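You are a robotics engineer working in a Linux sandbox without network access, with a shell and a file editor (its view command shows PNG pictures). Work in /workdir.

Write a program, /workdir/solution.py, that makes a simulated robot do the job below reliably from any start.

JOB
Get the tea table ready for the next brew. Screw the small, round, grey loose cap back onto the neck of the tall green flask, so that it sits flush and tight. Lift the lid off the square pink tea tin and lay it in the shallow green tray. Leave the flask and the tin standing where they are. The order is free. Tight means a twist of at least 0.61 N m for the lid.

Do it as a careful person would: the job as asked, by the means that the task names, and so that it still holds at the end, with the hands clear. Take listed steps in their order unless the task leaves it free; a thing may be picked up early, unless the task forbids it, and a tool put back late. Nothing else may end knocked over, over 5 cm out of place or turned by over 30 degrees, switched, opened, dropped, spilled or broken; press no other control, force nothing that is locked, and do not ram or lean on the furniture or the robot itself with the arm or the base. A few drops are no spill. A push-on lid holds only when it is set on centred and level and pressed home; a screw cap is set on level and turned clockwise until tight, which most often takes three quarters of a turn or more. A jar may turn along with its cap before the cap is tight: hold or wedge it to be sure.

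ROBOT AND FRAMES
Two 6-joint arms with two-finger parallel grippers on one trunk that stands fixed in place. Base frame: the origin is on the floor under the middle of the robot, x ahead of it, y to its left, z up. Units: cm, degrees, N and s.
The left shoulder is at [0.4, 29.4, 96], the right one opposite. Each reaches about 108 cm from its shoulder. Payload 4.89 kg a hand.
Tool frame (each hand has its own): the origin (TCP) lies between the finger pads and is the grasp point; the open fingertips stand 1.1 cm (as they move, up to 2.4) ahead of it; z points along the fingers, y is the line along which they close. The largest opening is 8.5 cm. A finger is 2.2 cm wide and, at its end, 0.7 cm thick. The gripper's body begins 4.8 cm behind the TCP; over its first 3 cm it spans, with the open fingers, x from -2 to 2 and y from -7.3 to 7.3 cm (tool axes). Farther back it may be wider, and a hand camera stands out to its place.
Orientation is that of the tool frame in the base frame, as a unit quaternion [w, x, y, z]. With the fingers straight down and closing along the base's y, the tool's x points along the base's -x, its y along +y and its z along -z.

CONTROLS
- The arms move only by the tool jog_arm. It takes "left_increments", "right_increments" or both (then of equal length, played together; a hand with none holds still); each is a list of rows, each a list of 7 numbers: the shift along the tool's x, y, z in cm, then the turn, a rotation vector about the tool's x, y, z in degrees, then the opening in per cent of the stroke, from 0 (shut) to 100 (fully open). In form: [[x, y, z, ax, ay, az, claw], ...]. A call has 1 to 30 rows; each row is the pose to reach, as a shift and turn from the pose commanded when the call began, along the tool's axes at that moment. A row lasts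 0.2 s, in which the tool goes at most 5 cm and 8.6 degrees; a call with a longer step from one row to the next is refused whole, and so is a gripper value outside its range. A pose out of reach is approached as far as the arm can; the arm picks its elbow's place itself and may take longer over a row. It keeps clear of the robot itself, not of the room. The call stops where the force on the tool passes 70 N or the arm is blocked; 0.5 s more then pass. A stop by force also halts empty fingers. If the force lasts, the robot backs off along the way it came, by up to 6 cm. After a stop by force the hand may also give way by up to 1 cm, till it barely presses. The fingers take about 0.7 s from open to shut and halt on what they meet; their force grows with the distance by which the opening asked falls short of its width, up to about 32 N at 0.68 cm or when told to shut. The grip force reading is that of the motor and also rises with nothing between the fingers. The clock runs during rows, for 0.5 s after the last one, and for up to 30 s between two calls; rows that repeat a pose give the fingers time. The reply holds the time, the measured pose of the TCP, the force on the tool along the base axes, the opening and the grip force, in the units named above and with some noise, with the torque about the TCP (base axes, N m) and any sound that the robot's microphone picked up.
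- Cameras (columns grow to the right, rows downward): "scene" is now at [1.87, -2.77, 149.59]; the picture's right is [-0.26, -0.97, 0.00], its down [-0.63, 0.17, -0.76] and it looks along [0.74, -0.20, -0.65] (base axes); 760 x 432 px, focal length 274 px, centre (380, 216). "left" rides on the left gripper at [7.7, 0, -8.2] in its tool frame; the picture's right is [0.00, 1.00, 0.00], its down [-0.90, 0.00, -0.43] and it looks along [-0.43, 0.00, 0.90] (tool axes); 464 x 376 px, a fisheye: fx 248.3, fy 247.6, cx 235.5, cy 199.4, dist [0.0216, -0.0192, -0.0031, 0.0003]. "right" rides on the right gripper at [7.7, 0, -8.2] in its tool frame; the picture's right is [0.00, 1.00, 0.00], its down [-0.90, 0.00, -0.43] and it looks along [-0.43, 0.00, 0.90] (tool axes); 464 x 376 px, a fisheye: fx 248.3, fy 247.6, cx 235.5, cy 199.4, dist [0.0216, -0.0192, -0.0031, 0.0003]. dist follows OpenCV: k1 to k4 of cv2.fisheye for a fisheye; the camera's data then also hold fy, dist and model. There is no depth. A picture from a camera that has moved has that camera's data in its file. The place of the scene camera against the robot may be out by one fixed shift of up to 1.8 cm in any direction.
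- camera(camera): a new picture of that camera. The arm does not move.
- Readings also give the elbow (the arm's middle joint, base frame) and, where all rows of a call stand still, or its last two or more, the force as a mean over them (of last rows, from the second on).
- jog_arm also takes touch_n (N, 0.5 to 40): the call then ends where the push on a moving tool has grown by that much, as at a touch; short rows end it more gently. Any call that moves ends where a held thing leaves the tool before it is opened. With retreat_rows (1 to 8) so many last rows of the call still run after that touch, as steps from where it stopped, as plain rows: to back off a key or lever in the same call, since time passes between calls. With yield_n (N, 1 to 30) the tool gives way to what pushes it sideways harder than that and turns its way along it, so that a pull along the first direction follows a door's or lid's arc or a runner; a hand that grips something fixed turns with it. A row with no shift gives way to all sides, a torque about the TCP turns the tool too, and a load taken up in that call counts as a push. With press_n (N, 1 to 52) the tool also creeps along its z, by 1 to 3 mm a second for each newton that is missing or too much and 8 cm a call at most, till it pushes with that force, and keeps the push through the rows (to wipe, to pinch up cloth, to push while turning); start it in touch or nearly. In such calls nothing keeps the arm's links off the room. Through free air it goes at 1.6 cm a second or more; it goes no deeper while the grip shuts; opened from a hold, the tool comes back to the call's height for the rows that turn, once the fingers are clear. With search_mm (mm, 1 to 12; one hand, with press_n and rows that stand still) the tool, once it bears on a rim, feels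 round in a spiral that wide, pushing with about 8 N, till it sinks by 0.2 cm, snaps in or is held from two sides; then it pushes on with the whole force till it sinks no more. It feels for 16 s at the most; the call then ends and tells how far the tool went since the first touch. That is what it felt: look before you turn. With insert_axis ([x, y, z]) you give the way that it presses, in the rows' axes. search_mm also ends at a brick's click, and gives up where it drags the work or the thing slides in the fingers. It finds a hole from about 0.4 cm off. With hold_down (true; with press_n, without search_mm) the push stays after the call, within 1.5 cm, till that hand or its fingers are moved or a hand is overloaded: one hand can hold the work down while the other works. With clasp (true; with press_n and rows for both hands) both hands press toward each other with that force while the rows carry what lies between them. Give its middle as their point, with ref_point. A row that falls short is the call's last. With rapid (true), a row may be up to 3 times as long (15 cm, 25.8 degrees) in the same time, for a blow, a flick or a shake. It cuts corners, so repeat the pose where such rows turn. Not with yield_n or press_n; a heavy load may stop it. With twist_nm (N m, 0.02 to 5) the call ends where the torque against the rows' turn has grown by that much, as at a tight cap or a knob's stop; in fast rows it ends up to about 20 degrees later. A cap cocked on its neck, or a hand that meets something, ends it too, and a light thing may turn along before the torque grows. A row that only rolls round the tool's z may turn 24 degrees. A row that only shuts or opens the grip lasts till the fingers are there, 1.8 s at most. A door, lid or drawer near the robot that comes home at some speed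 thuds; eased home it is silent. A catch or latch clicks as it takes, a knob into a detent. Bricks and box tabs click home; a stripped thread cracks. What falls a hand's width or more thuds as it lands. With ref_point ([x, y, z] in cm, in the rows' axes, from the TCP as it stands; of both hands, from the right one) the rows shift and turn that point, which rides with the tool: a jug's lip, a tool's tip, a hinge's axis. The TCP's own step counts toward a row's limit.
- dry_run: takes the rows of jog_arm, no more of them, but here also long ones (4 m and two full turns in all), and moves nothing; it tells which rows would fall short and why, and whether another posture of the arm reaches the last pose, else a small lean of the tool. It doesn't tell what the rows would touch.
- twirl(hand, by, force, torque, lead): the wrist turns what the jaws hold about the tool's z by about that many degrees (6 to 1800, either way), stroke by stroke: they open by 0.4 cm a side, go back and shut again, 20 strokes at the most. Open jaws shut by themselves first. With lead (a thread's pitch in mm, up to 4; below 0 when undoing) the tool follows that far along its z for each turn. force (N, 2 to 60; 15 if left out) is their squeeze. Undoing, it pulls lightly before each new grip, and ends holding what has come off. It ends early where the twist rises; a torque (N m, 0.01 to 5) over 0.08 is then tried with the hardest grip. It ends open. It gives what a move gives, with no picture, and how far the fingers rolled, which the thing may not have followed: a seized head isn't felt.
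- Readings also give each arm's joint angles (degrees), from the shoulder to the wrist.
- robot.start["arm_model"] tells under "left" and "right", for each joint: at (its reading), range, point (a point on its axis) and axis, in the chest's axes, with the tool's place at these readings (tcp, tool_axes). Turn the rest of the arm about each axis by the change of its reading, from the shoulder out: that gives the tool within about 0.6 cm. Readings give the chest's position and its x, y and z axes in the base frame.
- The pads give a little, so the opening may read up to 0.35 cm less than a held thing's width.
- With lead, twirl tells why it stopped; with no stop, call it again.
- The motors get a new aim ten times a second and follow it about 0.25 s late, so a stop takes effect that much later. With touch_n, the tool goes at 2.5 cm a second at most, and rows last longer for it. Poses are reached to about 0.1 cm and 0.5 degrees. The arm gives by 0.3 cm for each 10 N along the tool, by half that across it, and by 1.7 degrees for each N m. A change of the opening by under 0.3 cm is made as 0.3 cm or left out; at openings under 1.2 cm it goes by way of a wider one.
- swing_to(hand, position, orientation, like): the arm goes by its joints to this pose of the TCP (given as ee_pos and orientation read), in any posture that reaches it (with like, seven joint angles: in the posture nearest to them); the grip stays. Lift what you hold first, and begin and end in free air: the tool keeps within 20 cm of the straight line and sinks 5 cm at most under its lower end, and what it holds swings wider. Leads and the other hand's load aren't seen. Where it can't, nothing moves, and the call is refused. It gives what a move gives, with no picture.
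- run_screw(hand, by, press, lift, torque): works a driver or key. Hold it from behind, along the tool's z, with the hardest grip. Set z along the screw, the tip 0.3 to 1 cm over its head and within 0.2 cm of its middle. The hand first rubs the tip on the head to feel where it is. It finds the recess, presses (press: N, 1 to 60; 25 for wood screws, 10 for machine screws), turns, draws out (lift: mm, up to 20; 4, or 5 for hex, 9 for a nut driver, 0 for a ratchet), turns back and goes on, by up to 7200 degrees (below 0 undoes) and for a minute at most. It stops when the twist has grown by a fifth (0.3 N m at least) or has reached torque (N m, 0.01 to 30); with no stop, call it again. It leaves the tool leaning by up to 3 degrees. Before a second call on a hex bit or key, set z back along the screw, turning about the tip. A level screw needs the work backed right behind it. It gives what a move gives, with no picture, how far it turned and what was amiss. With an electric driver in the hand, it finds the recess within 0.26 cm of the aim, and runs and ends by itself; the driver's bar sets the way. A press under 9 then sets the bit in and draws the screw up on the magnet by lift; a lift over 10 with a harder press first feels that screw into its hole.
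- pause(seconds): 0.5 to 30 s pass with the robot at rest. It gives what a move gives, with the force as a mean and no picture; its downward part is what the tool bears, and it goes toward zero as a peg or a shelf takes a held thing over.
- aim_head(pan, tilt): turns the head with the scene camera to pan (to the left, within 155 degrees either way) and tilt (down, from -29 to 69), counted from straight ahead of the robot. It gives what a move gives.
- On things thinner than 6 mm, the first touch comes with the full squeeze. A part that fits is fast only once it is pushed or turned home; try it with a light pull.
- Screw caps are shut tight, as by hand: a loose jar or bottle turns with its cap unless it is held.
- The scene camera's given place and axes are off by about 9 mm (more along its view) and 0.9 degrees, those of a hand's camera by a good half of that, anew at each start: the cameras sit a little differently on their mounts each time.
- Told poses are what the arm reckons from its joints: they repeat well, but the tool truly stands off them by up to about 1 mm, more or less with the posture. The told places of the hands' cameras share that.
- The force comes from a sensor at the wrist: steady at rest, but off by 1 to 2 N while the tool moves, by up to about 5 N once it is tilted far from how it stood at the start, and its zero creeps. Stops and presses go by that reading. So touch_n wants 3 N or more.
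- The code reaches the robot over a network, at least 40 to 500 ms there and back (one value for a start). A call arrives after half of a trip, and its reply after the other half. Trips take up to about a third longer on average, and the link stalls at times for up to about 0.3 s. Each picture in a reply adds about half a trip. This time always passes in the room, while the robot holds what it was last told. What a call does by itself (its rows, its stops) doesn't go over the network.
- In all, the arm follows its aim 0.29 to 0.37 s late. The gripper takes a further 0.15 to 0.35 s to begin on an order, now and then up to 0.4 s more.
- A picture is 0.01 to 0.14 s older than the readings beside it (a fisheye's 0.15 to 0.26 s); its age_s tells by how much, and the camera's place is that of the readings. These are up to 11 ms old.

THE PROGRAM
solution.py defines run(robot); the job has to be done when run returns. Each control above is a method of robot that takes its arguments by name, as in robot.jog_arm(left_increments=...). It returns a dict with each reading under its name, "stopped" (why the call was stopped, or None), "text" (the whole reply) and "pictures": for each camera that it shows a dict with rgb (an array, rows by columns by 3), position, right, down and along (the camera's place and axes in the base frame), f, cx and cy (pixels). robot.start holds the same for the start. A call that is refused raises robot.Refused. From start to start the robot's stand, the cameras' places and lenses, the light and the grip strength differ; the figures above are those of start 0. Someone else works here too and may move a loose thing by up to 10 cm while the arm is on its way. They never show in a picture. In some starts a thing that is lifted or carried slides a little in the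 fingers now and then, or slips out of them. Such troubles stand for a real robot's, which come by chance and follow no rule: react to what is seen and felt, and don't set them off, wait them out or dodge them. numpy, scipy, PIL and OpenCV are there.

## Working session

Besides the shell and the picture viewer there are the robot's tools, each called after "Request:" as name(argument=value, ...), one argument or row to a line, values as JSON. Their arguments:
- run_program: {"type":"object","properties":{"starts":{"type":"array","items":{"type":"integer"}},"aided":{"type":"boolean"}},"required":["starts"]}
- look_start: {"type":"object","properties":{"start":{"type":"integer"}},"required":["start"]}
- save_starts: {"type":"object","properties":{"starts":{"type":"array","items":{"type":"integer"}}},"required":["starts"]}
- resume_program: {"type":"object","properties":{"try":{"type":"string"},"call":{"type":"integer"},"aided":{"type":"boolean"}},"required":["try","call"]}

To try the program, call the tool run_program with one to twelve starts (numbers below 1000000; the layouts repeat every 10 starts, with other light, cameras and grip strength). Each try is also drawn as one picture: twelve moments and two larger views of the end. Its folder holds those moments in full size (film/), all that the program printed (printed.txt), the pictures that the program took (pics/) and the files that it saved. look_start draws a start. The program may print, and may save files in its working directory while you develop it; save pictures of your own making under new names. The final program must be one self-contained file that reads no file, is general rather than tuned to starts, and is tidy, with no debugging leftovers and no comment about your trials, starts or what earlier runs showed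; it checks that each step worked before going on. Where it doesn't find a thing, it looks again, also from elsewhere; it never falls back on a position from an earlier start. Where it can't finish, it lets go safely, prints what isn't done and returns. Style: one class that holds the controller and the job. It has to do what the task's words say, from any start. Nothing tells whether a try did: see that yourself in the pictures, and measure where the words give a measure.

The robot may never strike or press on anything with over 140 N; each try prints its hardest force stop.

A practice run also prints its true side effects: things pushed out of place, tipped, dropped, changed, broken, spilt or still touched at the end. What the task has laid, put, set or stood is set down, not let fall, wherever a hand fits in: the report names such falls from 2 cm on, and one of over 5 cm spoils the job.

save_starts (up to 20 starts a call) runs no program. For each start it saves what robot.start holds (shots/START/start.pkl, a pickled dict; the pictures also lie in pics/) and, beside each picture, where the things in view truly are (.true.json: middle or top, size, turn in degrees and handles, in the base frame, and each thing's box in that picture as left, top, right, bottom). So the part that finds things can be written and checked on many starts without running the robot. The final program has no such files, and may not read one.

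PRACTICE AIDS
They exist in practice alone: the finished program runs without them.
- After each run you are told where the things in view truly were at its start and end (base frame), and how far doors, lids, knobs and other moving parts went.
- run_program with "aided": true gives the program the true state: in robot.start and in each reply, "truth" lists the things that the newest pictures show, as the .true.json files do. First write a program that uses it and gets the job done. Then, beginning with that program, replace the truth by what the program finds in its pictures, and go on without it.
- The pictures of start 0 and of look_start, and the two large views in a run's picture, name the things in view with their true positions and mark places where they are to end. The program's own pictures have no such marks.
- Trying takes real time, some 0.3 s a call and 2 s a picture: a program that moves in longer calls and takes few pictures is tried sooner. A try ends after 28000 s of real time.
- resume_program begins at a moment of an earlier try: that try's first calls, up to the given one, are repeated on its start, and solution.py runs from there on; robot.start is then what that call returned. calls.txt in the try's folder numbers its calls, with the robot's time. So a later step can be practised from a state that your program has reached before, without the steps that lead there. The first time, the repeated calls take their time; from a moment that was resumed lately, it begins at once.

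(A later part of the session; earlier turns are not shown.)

Request:
run_program(
  starts=[1,2,3,4,5,6,7,9,10],
  aided=true,
)

```text
start 1: the program ran to its end; ended at 239 s after 119 calls; force stops 0; side effects: none; picture: runs/037_start1/film.png
truly, at the start (base frame, cm): tea flask middle [70.0, -10.0, 92.9], turned 0.0 degrees; tea tin middle [72.0, 10.0, 85.6], turned 0.0 degrees; lid middle [72.0, 10.0, 90.7], turned 0.0 degrees; kit tray middle [68.0, 27.0, 81.5], turned 0.0 degrees
truly, at the end (base frame, cm): tea flask middle [70.0, -10.0, 92.9], turned 0.0 degrees; tea tin middle [72.0, 9.9, 85.6], turned 0.0 degrees; lid middle [68.0, 26.5, 81.3], turned -90.0 degrees; kit tray middle [68.0, 27.1, 81.5], turned 0.0 degrees; lid middle [75.0, -25.0, 80.9], turned 0.0 degrees
truly, parts that move: kettle lid turns from 0 (shut) to 82 (open) degrees: -0 at the start, -0 to -0 on the way, -0 at the end; kettle switch turns from 0 (shut) to 14 (open) degrees: 0 at the start, 0 to 0 on the way, 0 at the end; first aid drawer slides from 0 (shut) to 312 (open) mm: 0 at the start, 0 to 0 on the way, 0 at the end; tea drawer slides from 0 (shut) to 312 (open) mm: 0 at the start, 0 to 0 on the way, 0 at the end
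let fall at [71.7 11.  94.4]
Trouble: the lid does not lie flat in the tray
The lid lies in the tray and the cap is tight.

start 2: the program ran to its end; ended at 423 s after 235 calls; force stops 0; side effects: none; picture: runs/037_start2/film.png
truly, at the start (base frame, cm): tea flask middle [75.0, -10.0, 92.9], turned 0.0 degrees; tea tin middle [77.0, 10.0, 85.6], turned 0.0 degrees
truly, at the end (base frame, cm): tea flask middle [75.0, -10.0, 92.9], turned 0.0 degrees; tea tin middle [77.0, 9.9, 85.6], turned 0.0 degrees; kit tray middle [73.0, 26.9, 81.5], turned 0.0 degrees; lid middle [74.2, 26.9, 81.3], turned 29.0 degrees; lid middle [80.0, -25.0, 80.9], turned 0.0 degrees
truly, parts that move: kettle lid turns from 0 (shut) to 82 (open) degrees: -0 at the start, -0 to -0 on the way, -0 at the end; kettle switch turns from 0 (shut) to 14 (open) degrees: 0 at the start, 0 to 0 on the way, 0 at the end; first aid drawer slides from 0 (shut) to 312 (open) mm: 0 at the start, 0 to 0 on the way, 0 at the end; tea drawer slides from 0 (shut) to 312 (open) mm: 0 at the start, 0 to 0 on the way, 0 at the end
let fall at [76.1 12.  94.5]
Trouble: the lid does not lie flat in the tray
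Trouble: a pose is out of reach
Trouble: the tray is not in sight
Trouble: a pose is out of reach
Trouble: the tray is not in sight
Trouble: the tray is not in sight
Trouble: a pose is out of reach
The lid lies in the tray and the cap is tight.

start 3: the program ran to its end; ended at 420 s after 217 calls; force stops 0; side effects: none; picture: runs/037_start3/film.png
truly, at the start (base frame, cm): tea flask middle [75.0, -15.0, 92.9], turned 0.0 degrees; tea tin middle [77.0, 5.0, 85.6], turned 0.0 degrees
truly, at the end (base frame, cm): tea flask middle [75.0, -15.0, 92.9], turned 0.0 degrees; tea tin middle [77.0, 5.0, 85.6], turned 0.0 degrees; lid middle [73.0, 22.2, 81.3], turned 88.0 degrees; kit tray middle [72.9, 22.3, 81.5], turned -1.0 degrees; lid middle [80.0, -30.0, 80.9], turned 0.0 degrees
truly, parts that move: kettle lid turns from 0 (shut) to 82 (open) degrees: -0 at the start, -0 to -0 on the way, -0 at the end; kettle switch turns from 0 (shut) to 14 (open) degrees: 0 at the start, 0 to 0 on the way, 0 at the end; first aid drawer slides from 0 (shut) to 312 (open) mm: 0 at the start, 0 to 0 on the way, 0 at the end; tea drawer slides from 0 (shut) to 312 (open) mm: 0 at the start, 0 to 0 on the way, 0 at the end
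let fall at [75.6  8.6 94.5]
Trouble: the lid does not lie flat in the tray
Trouble: a pose is out of reach
Trouble: a pose is out of reach
The lid lies in the tray and the cap is tight.

start 4: the program ran to its end; ended at 411 s after 222 calls; force stops 0; side effects: tea tin/cap on the floor; picture: runs/037_start4/film.png
truly, at the start (base frame, cm): tea flask middle [70.0, -10.0, 92.9], turned 0.0 degrees; tea tin middle [72.0, 10.0, 85.6], turned 0.0 degrees
truly, at the end (base frame, cm): tea flask middle [70.0, -10.0, 92.9], turned 0.0 degrees; tea tin middle [66.5, 10.2, 85.6], turned 0.0 degrees; kit tray middle [68.0, 27.0, 81.5], turned 0.0 degrees; lid middle [75.0, -25.0, 80.9], turned 0.0 degrees
truly, parts that move: kettle lid turns from 0 (shut) to 82 (open) degrees: -0 at the start, -0 to -0 on the way, -0 at the end; kettle switch turns from 0 (shut) to 14 (open) degrees: 0 at the start, 0 to 0 on the way, 0 at the end; first aid drawer slides from 0 (shut) to 312 (open) mm: 0 at the start, 0 to 0 on the way, 0 at the end; tea drawer slides from 0 (shut) to 312 (open) mm: 0 at the start, 0 to 0 on the way, 0 at the end
let fall at [69.9 14.9 94.6]
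Trouble: the lid is not in sight
Trouble: the lid is not in sight
Trouble: the lid is not in sight
Trouble: the lid is not in sight
Trouble: the lid is not in sight
Trouble: the lid is not in sight
Not done: laying the lid in the tray

start 5: the program ran to its end; ended at 248 s after 137 calls; force stops 0; side effects: none; picture: runs/037_start5/film.png
truly, at the start (base frame, cm): tea flask middle [75.0, -10.0, 92.9], turned 0.0 degrees; tea tin middle [77.0, 10.0, 85.6], turned 0.0 degrees; lid middle [77.0, 10.0, 90.7], turned 0.0 degrees
truly, at the end (base frame, cm): tea flask middle [75.0, -10.0, 92.9], turned 0.0 degrees; tea tin middle [77.0, 10.0, 85.6], turned 0.0 degrees; kit tray middle [72.9, 26.8, 81.5], turned -1.0 degrees; lid middle [73.1, 27.2, 81.3], turned 89.0 degrees; lid middle [80.0, -25.0, 80.9], turned 0.0 degrees
truly, parts that move: kettle lid turns from 0 (shut) to 82 (open) degrees: -0 at the start, -0 to -0 on the way, -0 at the end; kettle switch turns from 0 (shut) to 14 (open) degrees: 0 at the start, 0 to 0 on the way, 0 at the end; first aid drawer slides from 0 (shut) to 312 (open) mm: 0 at the start, 0 to 0 on the way, 0 at the end; tea drawer slides from 0 (shut) to 312 (open) mm: 0 at the start, 0 to 0 on the way, 0 at the end
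let fall at [74.5 16.3 94.9]
Trouble: the lid does not lie flat in the tray
Trouble: the left hand has lost its load
The lid lies in the tray and the cap is tight.

start 6: the program ran to its end; ended at 196 s after 119 calls; force stops 0; side effects: none; picture: runs/037_start6/film.png
truly, at the start (base frame, cm): tea flask middle [75.0, -15.0, 92.9], turned 0.0 degrees; tea tin middle [77.0, 5.0, 85.6], turned 0.0 degrees
truly, at the end (base frame, cm): tea flask middle [75.0, -15.0, 92.9], turned 0.0 degrees; tea tin middle [77.1, 5.0, 85.6], turned 0.0 degrees; lid middle [72.9, 22.1, 81.3], turned -179.0 degrees; kit tray middle [73.0, 22.2, 81.5], turned 1.0 degrees; lid middle [80.0, -30.0, 80.9], turned 0.0 degrees
truly, parts that move: kettle lid turns from 0 (shut) to 82 (open) degrees: -0 at the start, -0 to -0 on the way, -0 at the end; kettle switch turns from 0 (shut) to 14 (open) degrees: 0 at the start, 0 to 0 on the way, 0 at the end; first aid drawer slides from 0 (shut) to 312 (open) mm: 0 at the start, 0 to 0 on the way, 0 at the end; tea drawer slides from 0 (shut) to 312 (open) mm: 0 at the start, 0 to 0 on the way, 0 at the end
let fall at [73.7 13.  94.8]
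Trouble: the lid is not in sight
The lid lies in the tray and the cap is tight.

start 7: the program ran to its end; ended at 228 s after 125 calls; force stops 0; side effects: none; picture: runs/037_start7/film.png
truly, at the start (base frame, cm): tea flask middle [70.0, -10.0, 92.9], turned 0.0 degrees; tea tin middle [72.0, 10.0, 85.6], turned 0.0 degrees; lid middle [75.0, -25.0, 80.9], turned 0.0 degrees
truly, at the end (base frame, cm): tea flask middle [70.0, -10.0, 92.9], turned 0.0 degrees; tea tin middle [72.0, 10.1, 85.6], turned 0.0 degrees; lid middle [68.0, 27.6, 81.3], turned 90.0 degrees; kit tray middle [68.0, 27.8, 81.5], turned 0.0 degrees; lid middle [75.0, -25.0, 80.9], turned 0.0 degrees
truly, parts that move: kettle lid turns from 0 (shut) to 82 (open) degrees: -0 at the start, -0 to -0 on the way, -0 at the end; kettle switch turns from 0 (shut) to 14 (open) degrees: 0 at the start, 0 to 0 on the way, 0 at the end; first aid drawer slides from 0 (shut) to 312 (open) mm: 0 at the start, 0 to 0 on the way, 0 at the end; tea drawer slides from 0 (shut) to 312 (open) mm: 0 at the start, 0 to 0 on the way, 0 at the end
let fall at [68.  20.1 95. ]
Trouble: the lid does not lie flat in the tray
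The lid lies in the tray and the cap is tight.

start 9: the program ran to its end; ended at 288 s after 177 calls; force stops 0; side effects: none; picture: runs/037_start9/film.png
truly, at the start (base frame, cm): tea flask middle [75.0, -15.0, 92.9], turned 0.0 degrees; tea tin middle [77.0, 5.0, 85.6], turned 0.0 degrees
truly, at the end (base frame, cm): tea flask middle [75.0, -15.0, 92.9], turned 0.0 degrees; tea tin middle [77.0, 5.1, 85.6], turned 0.0 degrees; lid middle [73.5, 21.1, 81.3], turned -1.0 degrees; kit tray middle [73.4, 21.2, 81.5], turned 0.0 degrees; lid middle [80.0, -30.0, 80.9], turned 0.0 degrees
truly, parts that move: kettle lid turns from 0 (shut) to 82 (open) degrees: -0 at the start, -0 to -0 on the way, -0 at the end; kettle switch turns from 0 (shut) to 14 (open) degrees: 0 at the start, 0 to 0 on the way, 0 at the end; first aid drawer slides from 0 (shut) to 312 (open) mm: 0 at the start, 0 to 0 on the way, 0 at the end; tea drawer slides from 0 (shut) to 312 (open) mm: 0 at the start, 0 to 0 on the way, 0 at the end
let fall at [75.4  9.2 94.6]
Trouble: the lid does not lie flat in the tray
Trouble: stopped in row 6 (left hand): the held thing left the tool; the commanded pose is now the measured one
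The lid lies in the tray and the cap is tight.

start 10: the program ran to its end; ended at 104 s after 62 calls; force stops 0; side effects: none; picture: runs/037_start10/film.png
truly, at the start (base frame, cm): tea flask middle [75.0, -15.0, 92.9], turned 0.0 degrees; tea tin middle [77.0, 5.0, 85.6], turned 0.0 degrees
truly, at the end (base frame, cm): tea flask middle [75.0, -15.0, 92.9], turned 0.0 degrees; tea tin middle [77.0, 5.2, 85.6], turned 0.0 degrees; kit tray middle [73.0, 22.1, 81.5], turned 0.0 degrees; lid middle [73.4, 22.1, 81.3], turned 61.0 degrees; lid middle [80.0, -30.0, 80.9], turned 0.0 degrees
truly, parts that move: kettle lid turns from 0 (shut) to 82 (open) degrees: -0 at the start, -0 to -0 on the way, -0 at the end; kettle switch turns from 0 (shut) to 14 (open) degrees: 0 at the start, 0 to 0 on the way, 0 at the end; first aid drawer slides from 0 (shut) to 312 (open) mm: 0 at the start, 0 to 0 on the way, 0 at the end; tea drawer slides from 0 (shut) to 312 (open) mm: 0 at the start, 0 to 0 on the way, 0 at the end
let fall at [76.1  7.9 94.5]
The lid lies in the tray and the cap is tight.
```

```bash
cd /workdir; cat -n dev/src/main.py | sed -n 1,420p
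```

```text
     1	"""Lays the lid of the tea tin in the tray and screws the cap onto the flask."""
     2	import itertools
     3	
     4	import cv2
     5	import numpy as np
     6	from scipy.optimize import least_squares
     7	from scipy.spatial.transform import Rotation
     8	
     9	
    10	class TeaTable:
    11	    """The controller of both arms and their cameras, and the job itself.
    12	
    13	    Units are cm, degrees, N and N m. A tool pose is (position, axes). The place of a thing is
    14	    [x, y, height of its foot over the table, yaw, tilt about x, tilt about y].
    15	    """
    16	
    17	    SIDE = {'left': 1, 'right': -1}
    18	    # Poses of the left hand for a look over the whole table: x, y, z, heading, pitch. The right one mirrors them.
    19	    SURVEY = [(55, 22, 120, 0, 90), (66, 24, 116, -60, 90), (66, 24, 116, 70, 90), (66, 24, 117, 0, 110),
    20	              (52, 22, 118, 0, 65)]
    21	    SURVEY_SHIFTS = [(0, 0), (-2, 12), (4, -5), (-8, 6)]
    22	    # Balls that cover a hand, in the tool frame: x, y with the fingers shut, y with them open, z, radius.
    23	    BALLS = np.array([(x, side * shut, side * wide, z, radius) for side in (1, -1) for x, shut, wide, z, radius in [
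    24	        (0.7, 0.35, 4.6, 0, 0.45), (-0.7, 0.35, 4.6, 0, 0.45), (0, 1.2, 5, -3, 1.6), (0, 3.5, 5.3, -6.3, 2.5),
    25	        (8.2, 0.5, 0.5, -9.8, 3), (-1.3, 0, 0, -11, 4.5), (0, 0, 0, -17, 4.5), (0, 0, 0, -24, 6.5)]])
    26	    # Convex parts, each a list of cross-sections: height, half length, half width, corner radius.
    27	    SHAPES = {
    28	        'flask': [[(0, 5, 5, 5), (19.4, 5, 5, 5), (20.4, 4.65, 4.65, 4.65), (24, 2.55, 2.55, 2.55)],
    29	                  [(24, 2.55, 2.55, 2.55), (25.8, 2.55, 2.55, 2.55)]],
    30	        'cap': [[(1.8, 2.87, 2.87, 2.87)]],
    31	        'tin': [[(0, 3.65, 3.65, 1.1), (9.8, 3.65, 3.65, 1.1)], [(9.8, 3.8, 3.8, 1.3), (11.5, 3.8, 3.8, 1.3)]],
    32	        'lid': [[(0, 3.8, 3.8, 1.3), (1.7, 3.8, 3.8, 1.3)]],
    33	        'tray': [[(0, 8.6, 5.6, 0.3), (3, 8.85, 5.85, 0.3)]],
    34	    }
    35	    SYMMETRY = {'tin': 90, 'lid': 90, 'tray': 180}
    36	    LEAST_SCORE = {'flask': 0.2, 'cap': 0.65, 'tin': 0.35, 'lid': 0.45, 'tray': 0.4}
    37	    LEAST_SHARE = {'flask': 0.35, 'cap': 0.75, 'tin': 0.7, 'lid': 0.6, 'tray': 0.45}
    38	    LID_ON_TIN = np.array([0, 0, 9.8, 0, 0, 0])
    39	    LID_FEET = (0.2, 2, 10.5)   # a loose lid lies flat, on the rim of the tray or on the tin
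    40	    WOOD = (0.22, -0.31)        # log(red / green) and log(blue / green) of the table top
    41	    TRAVEL = 33.0               # height over the table at which a hand clears everything
    42	    RIM = 25.8                  # height of the flask's mouth
    43	    TIGHT = 0.9                 # twist aimed at
    44	    TIGHT_ENOUGH = 0.72         # twist accepted where the grip can give no more
    45	    STROKE = 8.5                # largest opening of a hand
    46	    ATTEMPTS = 6
    47	
    48	    def __init__(self, robot):
    49	        self.robot = robot
    50	        self.state = robot.start
    51	        self.base = {hand: np.array(robot.start['arm_model'][hand]['point'][0][:2]) for hand in self.SIDE}
    52	        self.claw = {hand: 100.0 for hand in self.SIDE}
    53	        self.gripped = {hand: 0.0 for hand in self.SIDE}
    54	        self.entered = {hand: [] for hand in self.SIDE}
    55	        self.carried = {hand: [] for hand in self.SIDE}
    56	        self.mount = {hand: np.zeros(6) for hand in self.SIDE}
    57	        self.shifts = itertools.cycle(self.SURVEY_SHIFTS)
    58	        self.table = None
    59	        self.places = {}
    60	        self.bearing = 0
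    61	        self.lid_loose = False
    62	        self.cap_fetched = False
    63	
    64	    # ---------------------------------------------------------------- arms
    65	
    66	    @staticmethod
    67	    def frame(heading=0.0, pitch=90.0):
    68	        """Tool axes for fingers that point along the heading, by pitch below the level."""
    69	        turn = Rotation.from_euler('ZY', [heading, pitch - 90], degrees=True)
    70	        return (turn * Rotation.from_quat([0, 1, 0, 0])).as_matrix()
    71	
    72	    def pose(self, hand):
    73	        w, x, y, z = self.state[hand + '_orientation']
    74	        return np.array(self.state[hand + '_ee_pos'], float), Rotation.from_quat([x, y, z, w]).as_matrix()
    75	
    76	    def height(self, hand):
    77	        return self.pose(hand)[0][2] - self.table
    78	
    79	    def over(self, place, height):
    80	        return np.array([place[0], place[1], self.table + height])
    81	
    82	    def jog(self, steps, **options):
    83	        """Plays rows of shifts and turns. Tells whether a touch that was asked for has ended them."""
    84	        rows = {hand + '_increments': [[*map(float, step), self.claw[hand]] for step in steps[hand]] for hand in steps}
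    85	        self.state = self.robot.jog_arm(**rows, **options)
    86	        stopped = self.state['stopped']
    87	        if stopped and 'search_mm' not in options and 'as was asked' not in stopped:
    88	            raise RuntimeError(stopped)
    89	        if 'out of reach' in self.state['text']:
    90	            raise RuntimeError('a pose is out of reach')
    91	        return bool(stopped)
    92	
    93	    def way(self, hand, position, axes):
    94	        """The shift and turn that take a hand to a pose, in its own axes."""
    95	        here, now = self.pose(hand)
    96	        return np.r_[now.T @ (position - here), Rotation.from_matrix(now.T @ axes).as_rotvec(degrees=True)]
    97	
    98	    def move(self, goals, stride=3.5, **options):
    99	        """Takes each hand in a straight line to its pose."""
   100	        ways = {hand: self.way(hand, *goal) for hand, goal in goals.items()}
   101	        count = max(max(np.linalg.norm(way[:3]) / stride, np.linalg.norm(way[3:]) / 7) for way in ways.values())
   102	        count = int(np.clip(np.ceil(count), 1, 29))
   103	        shares = np.minimum(np.arange(1, count + 2) / count, 1)
   104	        return self.jog({hand: np.outer(shares, way) for hand, way in ways.items()}, **options)
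   105	
   106	    def go(self, hand, position, axes=None, **options):
   107	        return self.move({hand: (position, self.pose(hand)[1] if axes is None else axes)}, **options)
   108	
   109	    def lift(self, hand, by, **options):
   110	        position, axes = self.pose(hand)
   111	        return self.go(hand, self.in_reach(hand, position + [0, 0, by], axes), **options)
   112	
   113	    def grip(self, hand, opening):
   114	        self.claw[hand] = float(opening)
   115	        self.jog({hand: np.zeros((2, 6))})
   116	        self.gripped[hand] = self.state[hand + '_gripper_width']
   117	        return self.gripped[hand]
   118	
   119	    def press(self, hand, force, **options):
   120	        return self.jog({hand: np.zeros((4, 6))}, press_n=force, **options)
   121	
   122	    def in_reach(self, hand, position, axes):
   123	        """The position, drawn toward the arm's base as far as the arm needs to reach it."""
   124	        wrist = position - 24 * axes[:, 2]
   125	        out = wrist[:2] - self.base[hand]
   126	        limit = 9.5 + np.sqrt(81.7 ** 2 - (wrist[2] - self.state['chest position'][2]) ** 2)
   127	        return position - np.r_[out, 0] * max(1 - limit / np.linalg.norm(out), 0)
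   128	
   129	    def fly(self, hand, place, axes):
   130	        """Takes a hand over a place at the travel height, or as near as it reaches."""
   131	        self.go(hand, self.in_reach(hand, self.over(place, self.TRAVEL), axes), axes)
   132	
   133	    def above(self, hand, position, axes):
   134	        """The point at the travel height from which a hand comes down to a pose along its fingers."""
   135	        back = (self.table + self.TRAVEL - position[2]) / axes[2, 2]
   136	        return self.in_reach(hand, position + back * axes[:, 2], axes)
   137	
   138	    def descend(self, hand, position, axes):
   139	        self.go(hand, self.above(hand, position, axes), axes)
   140	        self.go(hand, position, axes)
   141	
   142	    def enter(self, hand, position, axes, **options):
   143	        """A move of an open hand that comes in from the side, noted for the way back."""
   144	        self.entered[hand].append(self.pose(hand))
   145	        return self.go(hand, position, axes, **options)
   146	
   147	    def carry(self, hand, position, axes=None, **options):
   148	        """A move of a hand with a load, noted so that the load can be put back."""
   149	        self.carried[hand].append(self.pose(hand))
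   150	        touched = self.go(hand, position, axes, **options)
   151	        if not self.holds(hand):
   152	            raise RuntimeError(f'the {hand} hand has lost its load')
   153	        return touched
   154	
   155	    def holds(self, hand):
   156	        return self.state[hand + '_gripper_width'] > self.gripped[hand] - 0.5
   157	
   158	    def release(self, hand):
   159	        self.carried[hand].clear()
   160	        if hand == 'left' and self.bearing > 4:
   161	            self.bear_down(4)
   162	        if self.claw[hand] < 100:
   163	            self.grip(hand, 100)
   164	
   165	    def withdraw(self, hand):
   166	        """Puts back what a hand still carries, opens it and takes it up to the travel height the way it came."""
   167	        if self.carried[hand]:
   168	            self.state = self.robot.pause(seconds=1)
   169	        while self.carried[hand] and self.holds(hand):
   170	            self.go(hand, *self.carried[hand].pop(), touch_n=6)
   171	        self.release(hand)
   172	        while self.entered[hand]:
   173	            self.go(hand, *self.entered[hand].pop())
   174	        if self.height(hand) < self.TRAVEL - 1:
   175	            self.lift(hand, 3)
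   176	            self.fly(hand, *self.pose(hand))
   177	
   178	    def park(self, hand):
   179	        self.withdraw(hand)
   180	        self.fly(hand, (52, 24 * self.SIDE[hand]), self.frame())
   181	
   182	    def balls(self, hand, position, axes):
   183	        """The middles and radii of balls that cover a hand and its wrist."""
   184	        x, shut, wide, z, radii = self.BALLS.T
   185	        y = shut + (wide - shut) * self.state[hand + '_gripper_width'] / self.STROKE
   186	        wrist = position - 24 * axes[:, 2]
   187	        back = np.r_[self.base[hand] - wrist[:2], 0]
   188	        middles = np.vstack([position + np.c_[x, y, z] @ axes.T, wrist + 10 * back / np.linalg.norm(back)])
   189	        return middles, np.r_[radii, 7]
   190	
   191	    def clear(self, hand, position, axes):
   192	        """Whether a hand stays off the table, the other hand, the flask, the tin and the walls of the tray."""
   193	        balls, radii = self.balls(hand, position, axes)
   194	        other = 'left' if hand == 'right' else 'right'
   195	        gaps = [balls[:, 2] - self.table]
   196	        for middle, radius in zip(*self.balls(other, *self.pose(other))):
   197	            gaps.append(np.linalg.norm(balls - middle, axis=1) - radius - 1)
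   198	        for name in self.places.keys() & {'flask', 'tin', 'tray'}:
   199	            local = (balls - self.over(self.places[name], 0)) @ self.attitude(self.places[name])
   200	            for part in self.SHAPES[name]:
   201	                top, *plan = np.max(part, axis=0)
   202	                aside = self.outside(local, *plan)
   203	                aside = np.abs(aside + 0.35) - 0.35 if name == 'tray' else aside
   204	                gaps.append(np.hypot(np.maximum(aside, 0), np.maximum(local[:, 2] - top, 0)))
   205	        return np.all(np.array(gaps) > radii)
   206	
   207	    def grips(self, place, period, pitches=(90,), offsets=((0, 0, 0),)):
   208	        """Grips at the cap or the lid, the plainest first: position, axes, pitch and offset from the thing's middle."""
   209	        turns = [turn for turn in sorted(range(-180, 181, period), key=abs) if abs(place[3] + turn) <= 150]
   210	        attitude = self.attitude(place)
   211	        for pitch, offset, turn in itertools.product(pitches, offsets, turns):
   212	            position = self.over(place, place[2]) + attitude @ (self.frame(turn) @ offset + [0, 0, 0.9])
   213	            yield position, attitude @ self.frame(turn, pitch), pitch, offset
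   214	
   215	    def choose(self, hand, grips):
   216	        """The first grip that a hand reaches and has room for all the way down, or None."""
   217	        for position, axes, *rest in grips:
   218	            stops = self.above(hand, position, axes), position
   219	            if axes[2, 2] < -0.75 and all(self.clear(hand, point, axes) for point in np.linspace(*stops, 14)):
   220	                rows = [[*map(float, self.way(hand, stop, axes)), self.claw[hand]] for stop in stops]
   221	                if 'fall short' not in self.robot.dry_run(**{hand + '_increments': rows})['text']:
   222	                    return position, axes, *rest
   223	        return None
   224	
   225	    # ---------------------------------------------------------------- pictures
   226	
   227	    def look(self, hand):
   228	        """A picture of a hand's camera, with its colours told against those of the table."""
   229	        view = dict(self.robot.camera(camera=hand)['pictures'][hand], hand=hand)
   230	        rgb = cv2.GaussianBlur(view['rgb'].astype(np.float32), (0, 0), 0.7)
   231	        logs = np.log(rgb + 4)
   232	        tint = logs[..., [0, 2]] - logs[..., [1]]
   233	        wood = np.array(self.WOOD)
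   234	        for tolerance in (0.15, 0.08):
   235	            like = (np.linalg.norm(tint - wood, axis=2) < tolerance) & (rgb[..., 1] > 50) & (tint[..., 0] > 0.14)
   236	            if like.sum() > 500:
   237	                wood = np.median(tint[like], axis=0)
   238	        view['red'], view['blue'] = (tint - wood).astype(np.float32).transpose(2, 0, 1).copy()
   239	        view['light'] = np.log(rgb.mean(axis=2) + 4)
   240	        view['dark'] = rgb.max(axis=2) < 55
   241	        return view
   242	
   243	    def eye(self, view, mount=None):
   244	        """The place and axes of the camera, corrected by the error of its mount."""
   245	        mount = self.mount[view['hand']] if mount is None else mount
   246	        axes = np.array([view['right'], view['down'], view['along']]).T
   247	        return view['position'] + axes @ mount[:3], axes @ Rotation.from_rotvec(mount[3:], degrees=True).as_matrix()
   248	
   249	    def sample(self, view, image, points, unseen=np.nan):
   250	        """The values of a fisheye image at an array of points in the room."""
   251	        eye, axes = self.eye(view)
   252	        x, y, z = np.moveaxis((points - eye) @ axes, -1, 0)
   253	        radius = np.hypot(x, y) + 1e-9
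   254	        angle = np.arctan2(radius, z)
   255	        scale = np.where(angle < 1.0, angle * np.polyval([*view['dist'][::-1], 1], angle ** 2) / radius, 1e3)
   256	        columns = (view['cx'] + view['f'] * x * scale).astype(np.float32)
   257	        rows = (view['cy'] + view['fy'] * y * scale).astype(np.float32)
   258	        return cv2.remap(image, columns, rows, cv2.INTER_LINEAR, borderValue=unseen)
   259	
   260	    @staticmethod
   261	    def grid(centre, half, step, z):
   262	        ticks = np.arange(-half, half + step / 2, step)
   263	        x, y = np.meshgrid(centre[0] + ticks, centre[1] + ticks, indexing='ij')
   264	        return np.dstack([x, y, np.full_like(x, z)])
   265	
   266	    # ---------------------------------------------------------------- calibration on the grain of the table
   267	
   268	    def grain(self, view, points):
   269	        """The fine pattern of the wood at a grid of points, and where wood is seen."""
   270	        wood = (np.abs(view['red']) < 0.13) & (np.abs(view['blue'] + 0.08) < 0.17) & ~view['dark']
   271	        mask = self.sample(view, wood.astype(np.float32), points, 0) > 0.99
   272	        weight = mask.astype(np.float32)
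   273	        light = self.sample(view, view['light'], points, 0) * weight
   274	        fine, broad = (cv2.GaussianBlur(light, (0, 0), sigma) / (cv2.GaussianBlur(weight, (0, 0), sigma) + 1e-4)
   275	                       for sigma in (1, 4))
   276	        return (fine - broad) * weight, mask
   277	
   278	    def table_height(self, views, centre):
   279	        """The height at which the views agree best on the grain."""
   280	        def agreement(z):
   281	            total = 0
   282	            maps = [self.grain(view, self.grid(centre, 40, 0.6, z)) for view in views]
   283	            for (a, seen_a), (b, seen_b) in itertools.combinations(maps, 2):
   284	                a, b = (np.clip(m[seen_a & seen_b], -0.03, 0.03) for m in (a, b))
   285	                total += a @ b / (np.sqrt((a @ a) * (b @ b)) + 0.05)
   286	            return total
   287	        return max(np.arange(60.0, 100.0), key=agreement)
   288	
   289	    @staticmethod
   290	    def match(first, second, reach, half=9):
   291	        """Cells of one grain map, and where the same patches lie in another."""
   292	        margin = half + reach
   293	        both = cv2.erode((first[1] & second[1]).astype(np.uint8), np.ones((2 * half + 3,) * 2), borderValue=0)
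   294	        both[:margin] = both[-margin:] = both[:, :margin] = both[:, -margin:] = 0
   295	        corners = cv2.goodFeaturesToTrack(first[0], 70, 0.002, 10, mask=both, blockSize=11)
   296	        found = []
   297	        for c, r in [] if corners is None else corners[:, 0].astype(int):
   298	            fit = cv2.matchTemplate(second[0][r - margin:r + margin + 1, c - margin:c + margin + 1],
   299	                                    first[0][r - half:r + half + 1, c - half:c + half + 1], cv2.TM_CCOEFF_NORMED)
   300	            a, b = np.unravel_index(fit.argmax(), fit.shape)
   301	            if fit[a, b] < 0.7 or min(a, b) == 0 or max(a, b) == 2 * reach:
   302	                continue
   303	            near = fit[a - 1:a + 2, b - 1:b + 2].astype(float)
   304	            slope = np.array([near[2, 1] - near[0, 1], near[1, 2] - near[1, 0]]) / 2
   305	            cross = (near[2, 2] + near[0, 0] - near[0, 2] - near[2, 0]) / 4
   306	            bend = np.array([[near[:, 1] @ [1, -2, 1], cross], [cross, near[1] @ [1, -2, 1]]])
   307	            if np.linalg.eigvalsh(-bend)[0] > 0.02:
   308	                found.append([(r, c), np.array([r + a, c + b]) - reach - np.linalg.solve(bend, slope)])
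   309	        return np.reshape(found, (-1, 2, 2))
   310	
   311	    def calibrate(self, views, centre, table):
   312	        """Finds the error of a camera's mount that makes its views meet on the table. Gives the table's height."""
   313	        hand, step = views[0]['hand'], 0.2
   314	        unknown = np.r_[self.mount[hand], table]
   315	        for reach in (10, 3):
   316	            points = self.grid(centre, 42, step, unknown[6])
   317	            maps = [self.grain(view, points) for view in views]
   318	            pairs = []
   319	            for pair in itertools.combinations(range(len(views)), 2):
   320	                spots = points[0, 0] + step * self.match(maps[pair[0]], maps[pair[1]], reach) @ np.eye(2, 3)
   321	                eyes = [self.eye(views[k]) for k in pair]
   322	                pairs.append([(k, (spots[:, n] - eyes[n][0]) @ eyes[n][1]) for n, k in enumerate(pair)])
   323	
   324	            def gaps(values):
   325	                eyes = [self.eye(view, values[:6]) for view in views]
   326	
   327	                def hits(k, rays):
   328	                    rays = rays @ eyes[k][1].T
   329	                    return eyes[k][0][:2] + rays[:, :2] * (values[6] - eyes[k][0][2]) / rays[:, 2:]
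   330	                return np.concatenate([values[:6] * 0.1] + [(hits(*a) - hits(*b)).ravel() for a, b in pairs])
   331	
   332	            for scale in (0.4, 0.1):
   333	                unknown = least_squares(gaps, unknown, loss='cauchy', f_scale=scale).x
   334	            self.mount[hand] = unknown[:6]
   335	        if np.sum(np.abs(gaps(unknown)) < 0.15) < 150:
   336	            self.mount[hand] = np.zeros(6)
   337	            raise RuntimeError('the views do not agree on the table')
   338	        return unknown[6]
   339	
   340	    # ---------------------------------------------------------------- finding things
   341	
   342	    @staticmethod
   343	    def likeness(name, view):
   344	        """How much each pixel has the colour of a thing, from 0 to 1."""
   345	        red, blue = view['red'], view['blue']
   346	        if name == 'flask':
   347	            like = np.minimum((-red - 0.33) / 0.15, (blue + 0.2) / 0.1)
   348	        elif name == 'tray':
   349	            like = np.minimum((-red - 0.28) / 0.15, (-blue - 0.05) / 0.12)
   350	        elif name == 'cap':
   351	            like = np.minimum((blue - red - 0.07) / 0.12, (0.26 - np.abs(red + blue)) / 0.1) * ~view['dark']
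   352	        else:
   353	            like = (red + blue - 0.1) / 0.17
   354	        return np.clip(like, 0, 1).astype(np.float32)
   355	
   356	    @staticmethod
   357	    def contrast(name, view):
   358	        """An image that falls evenly from about 1 to 0 across the outline of a thing."""
   359	        red, blue = view['red'], view['blue']
   360	        if name in ('flask', 'tray'):
   361	            return np.clip(-red / 0.55, -0.3, 1.2)
   362	        if name == 'cap':
   363	            grey, not_green, bright = (blue - red) / 0.35, (red + 0.6) / 0.25, (view['light'] - 3.9) / 0.6
   364	            return np.clip(np.min([grey, not_green, bright], axis=0), -0.3, 1.3)
   365	        return np.clip(blue / 0.3, -0.3, 1.2)
   366	
   367	    @staticmethod
   368	    def outside(points, length, width, corner):
   369	        """How far points lie outside a rounded rectangle; below 0 within it."""
   370	        beyond = np.abs(points[..., :2]) - [length - corner, width - corner]
   371	        return np.linalg.norm(np.maximum(beyond, 0), axis=-1) + np.minimum(beyond.max(axis=-1), 0) - corner
   372	
   373	    def search(self, name, views, around, half, feet=(0,)):
   374	        """The place near another where the views show the colour and plan of a thing best, and its score."""
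   375	        step, pad = 0.5, 20
   376	        sections = self.SHAPES[name][0][:3] if name == 'flask' else self.SHAPES[name][-1][-1:]
   377	        images = [self.likeness(name, view) for view in views]
   378	        found = []
   379	        for foot in feet:
   380	            maps = []
   381	            for section in sections:
   382	                points = self.grid(around, half + pad * step, step, self.table + foot + section[0])
   383	                seen = np.array([self.sample(view, image, points) for view, image in zip(views, images)])
   384	                maps.append(np.nansum(seen, axis=0) / np.maximum(np.isfinite(seen).sum(axis=0), 0.6 * len(views)))
   385	            for yaw in range(0, self.SYMMETRY.get(name, 1), 10):
   386	                local = self.grid((0, 0), 12, step, 0) @ Rotation.from_euler('z', yaw, degrees=True).as_matrix()
   387	                score = 0
   388	                for section, seen in zip(sections, maps):
   389	                    out = self.outside(local, *section[1:])
   390	                    inside, ring = out < 0, (out > 0.4) & (out < 1.9)
   391	                    score += cv2.filter2D(seen, -1, inside / inside.sum() - ring / ring.sum())[pad:-pad, pad:-pad]
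   392	                row, column = np.unravel_index(score.argmax(), score.shape)
   393	                found.append((np.r_[points[row + pad, column + pad, :2], foot, yaw, 0, 0], score.max() / len(maps)))
   394	        return max(found, key=lambda item: item[1])
   395	
   396	    @staticmethod
   397	    def attitude(place):
   398	        tilt = Rotation.from_rotvec([place[4], place[5], 0], degrees=True)
   399	        return (tilt * Rotation.from_euler('z', place[3], degrees=True)).as_matrix()
   400	
   401	    def corners(self, name, place):
   402	        """The corner points of each part of a thing at a place."""
   403	        angles = np.radians(np.arange(3.75, 360, 7.5))
   404	        ring = np.c_[np.cos(angles), np.sin(angles), 0 * angles]
   405	        parts = [np.vstack([np.sign(ring) * [a - r, b - r, 0] + ring * r + [0, 0, z] for z, a, b, r in part])
   406	                 for part in self.SHAPES[name]]
   407	        return [self.over(place, place[2]) + part @ self.attitude(place).T for part in parts]
   408	
   409	    def edges(self, name, view, place, reach):
   410	        """Seeks the outline of a thing in a view. Gives a function that tells how far, at some place, the model's
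   411	        outline misses it, and the number of spots tried. Outlines are cast onto the level of the thing's top."""
   412	        eye = self.eye(view)[0]
   413	        level = self.corners(name, place)[-1][:, 2].max()
   414	        pixel = (eye[2] - level) / view['f']
   415	
   416	        def cast(at):
   417	            return [eye[:2] + (part[:, :2] - eye[:2]) * (level - eye[2]) / (part[:, 2:] - eye[2])
   418	                    for part in self.corners(name, at)]
   419	
   420	        parts = cast(place)
```

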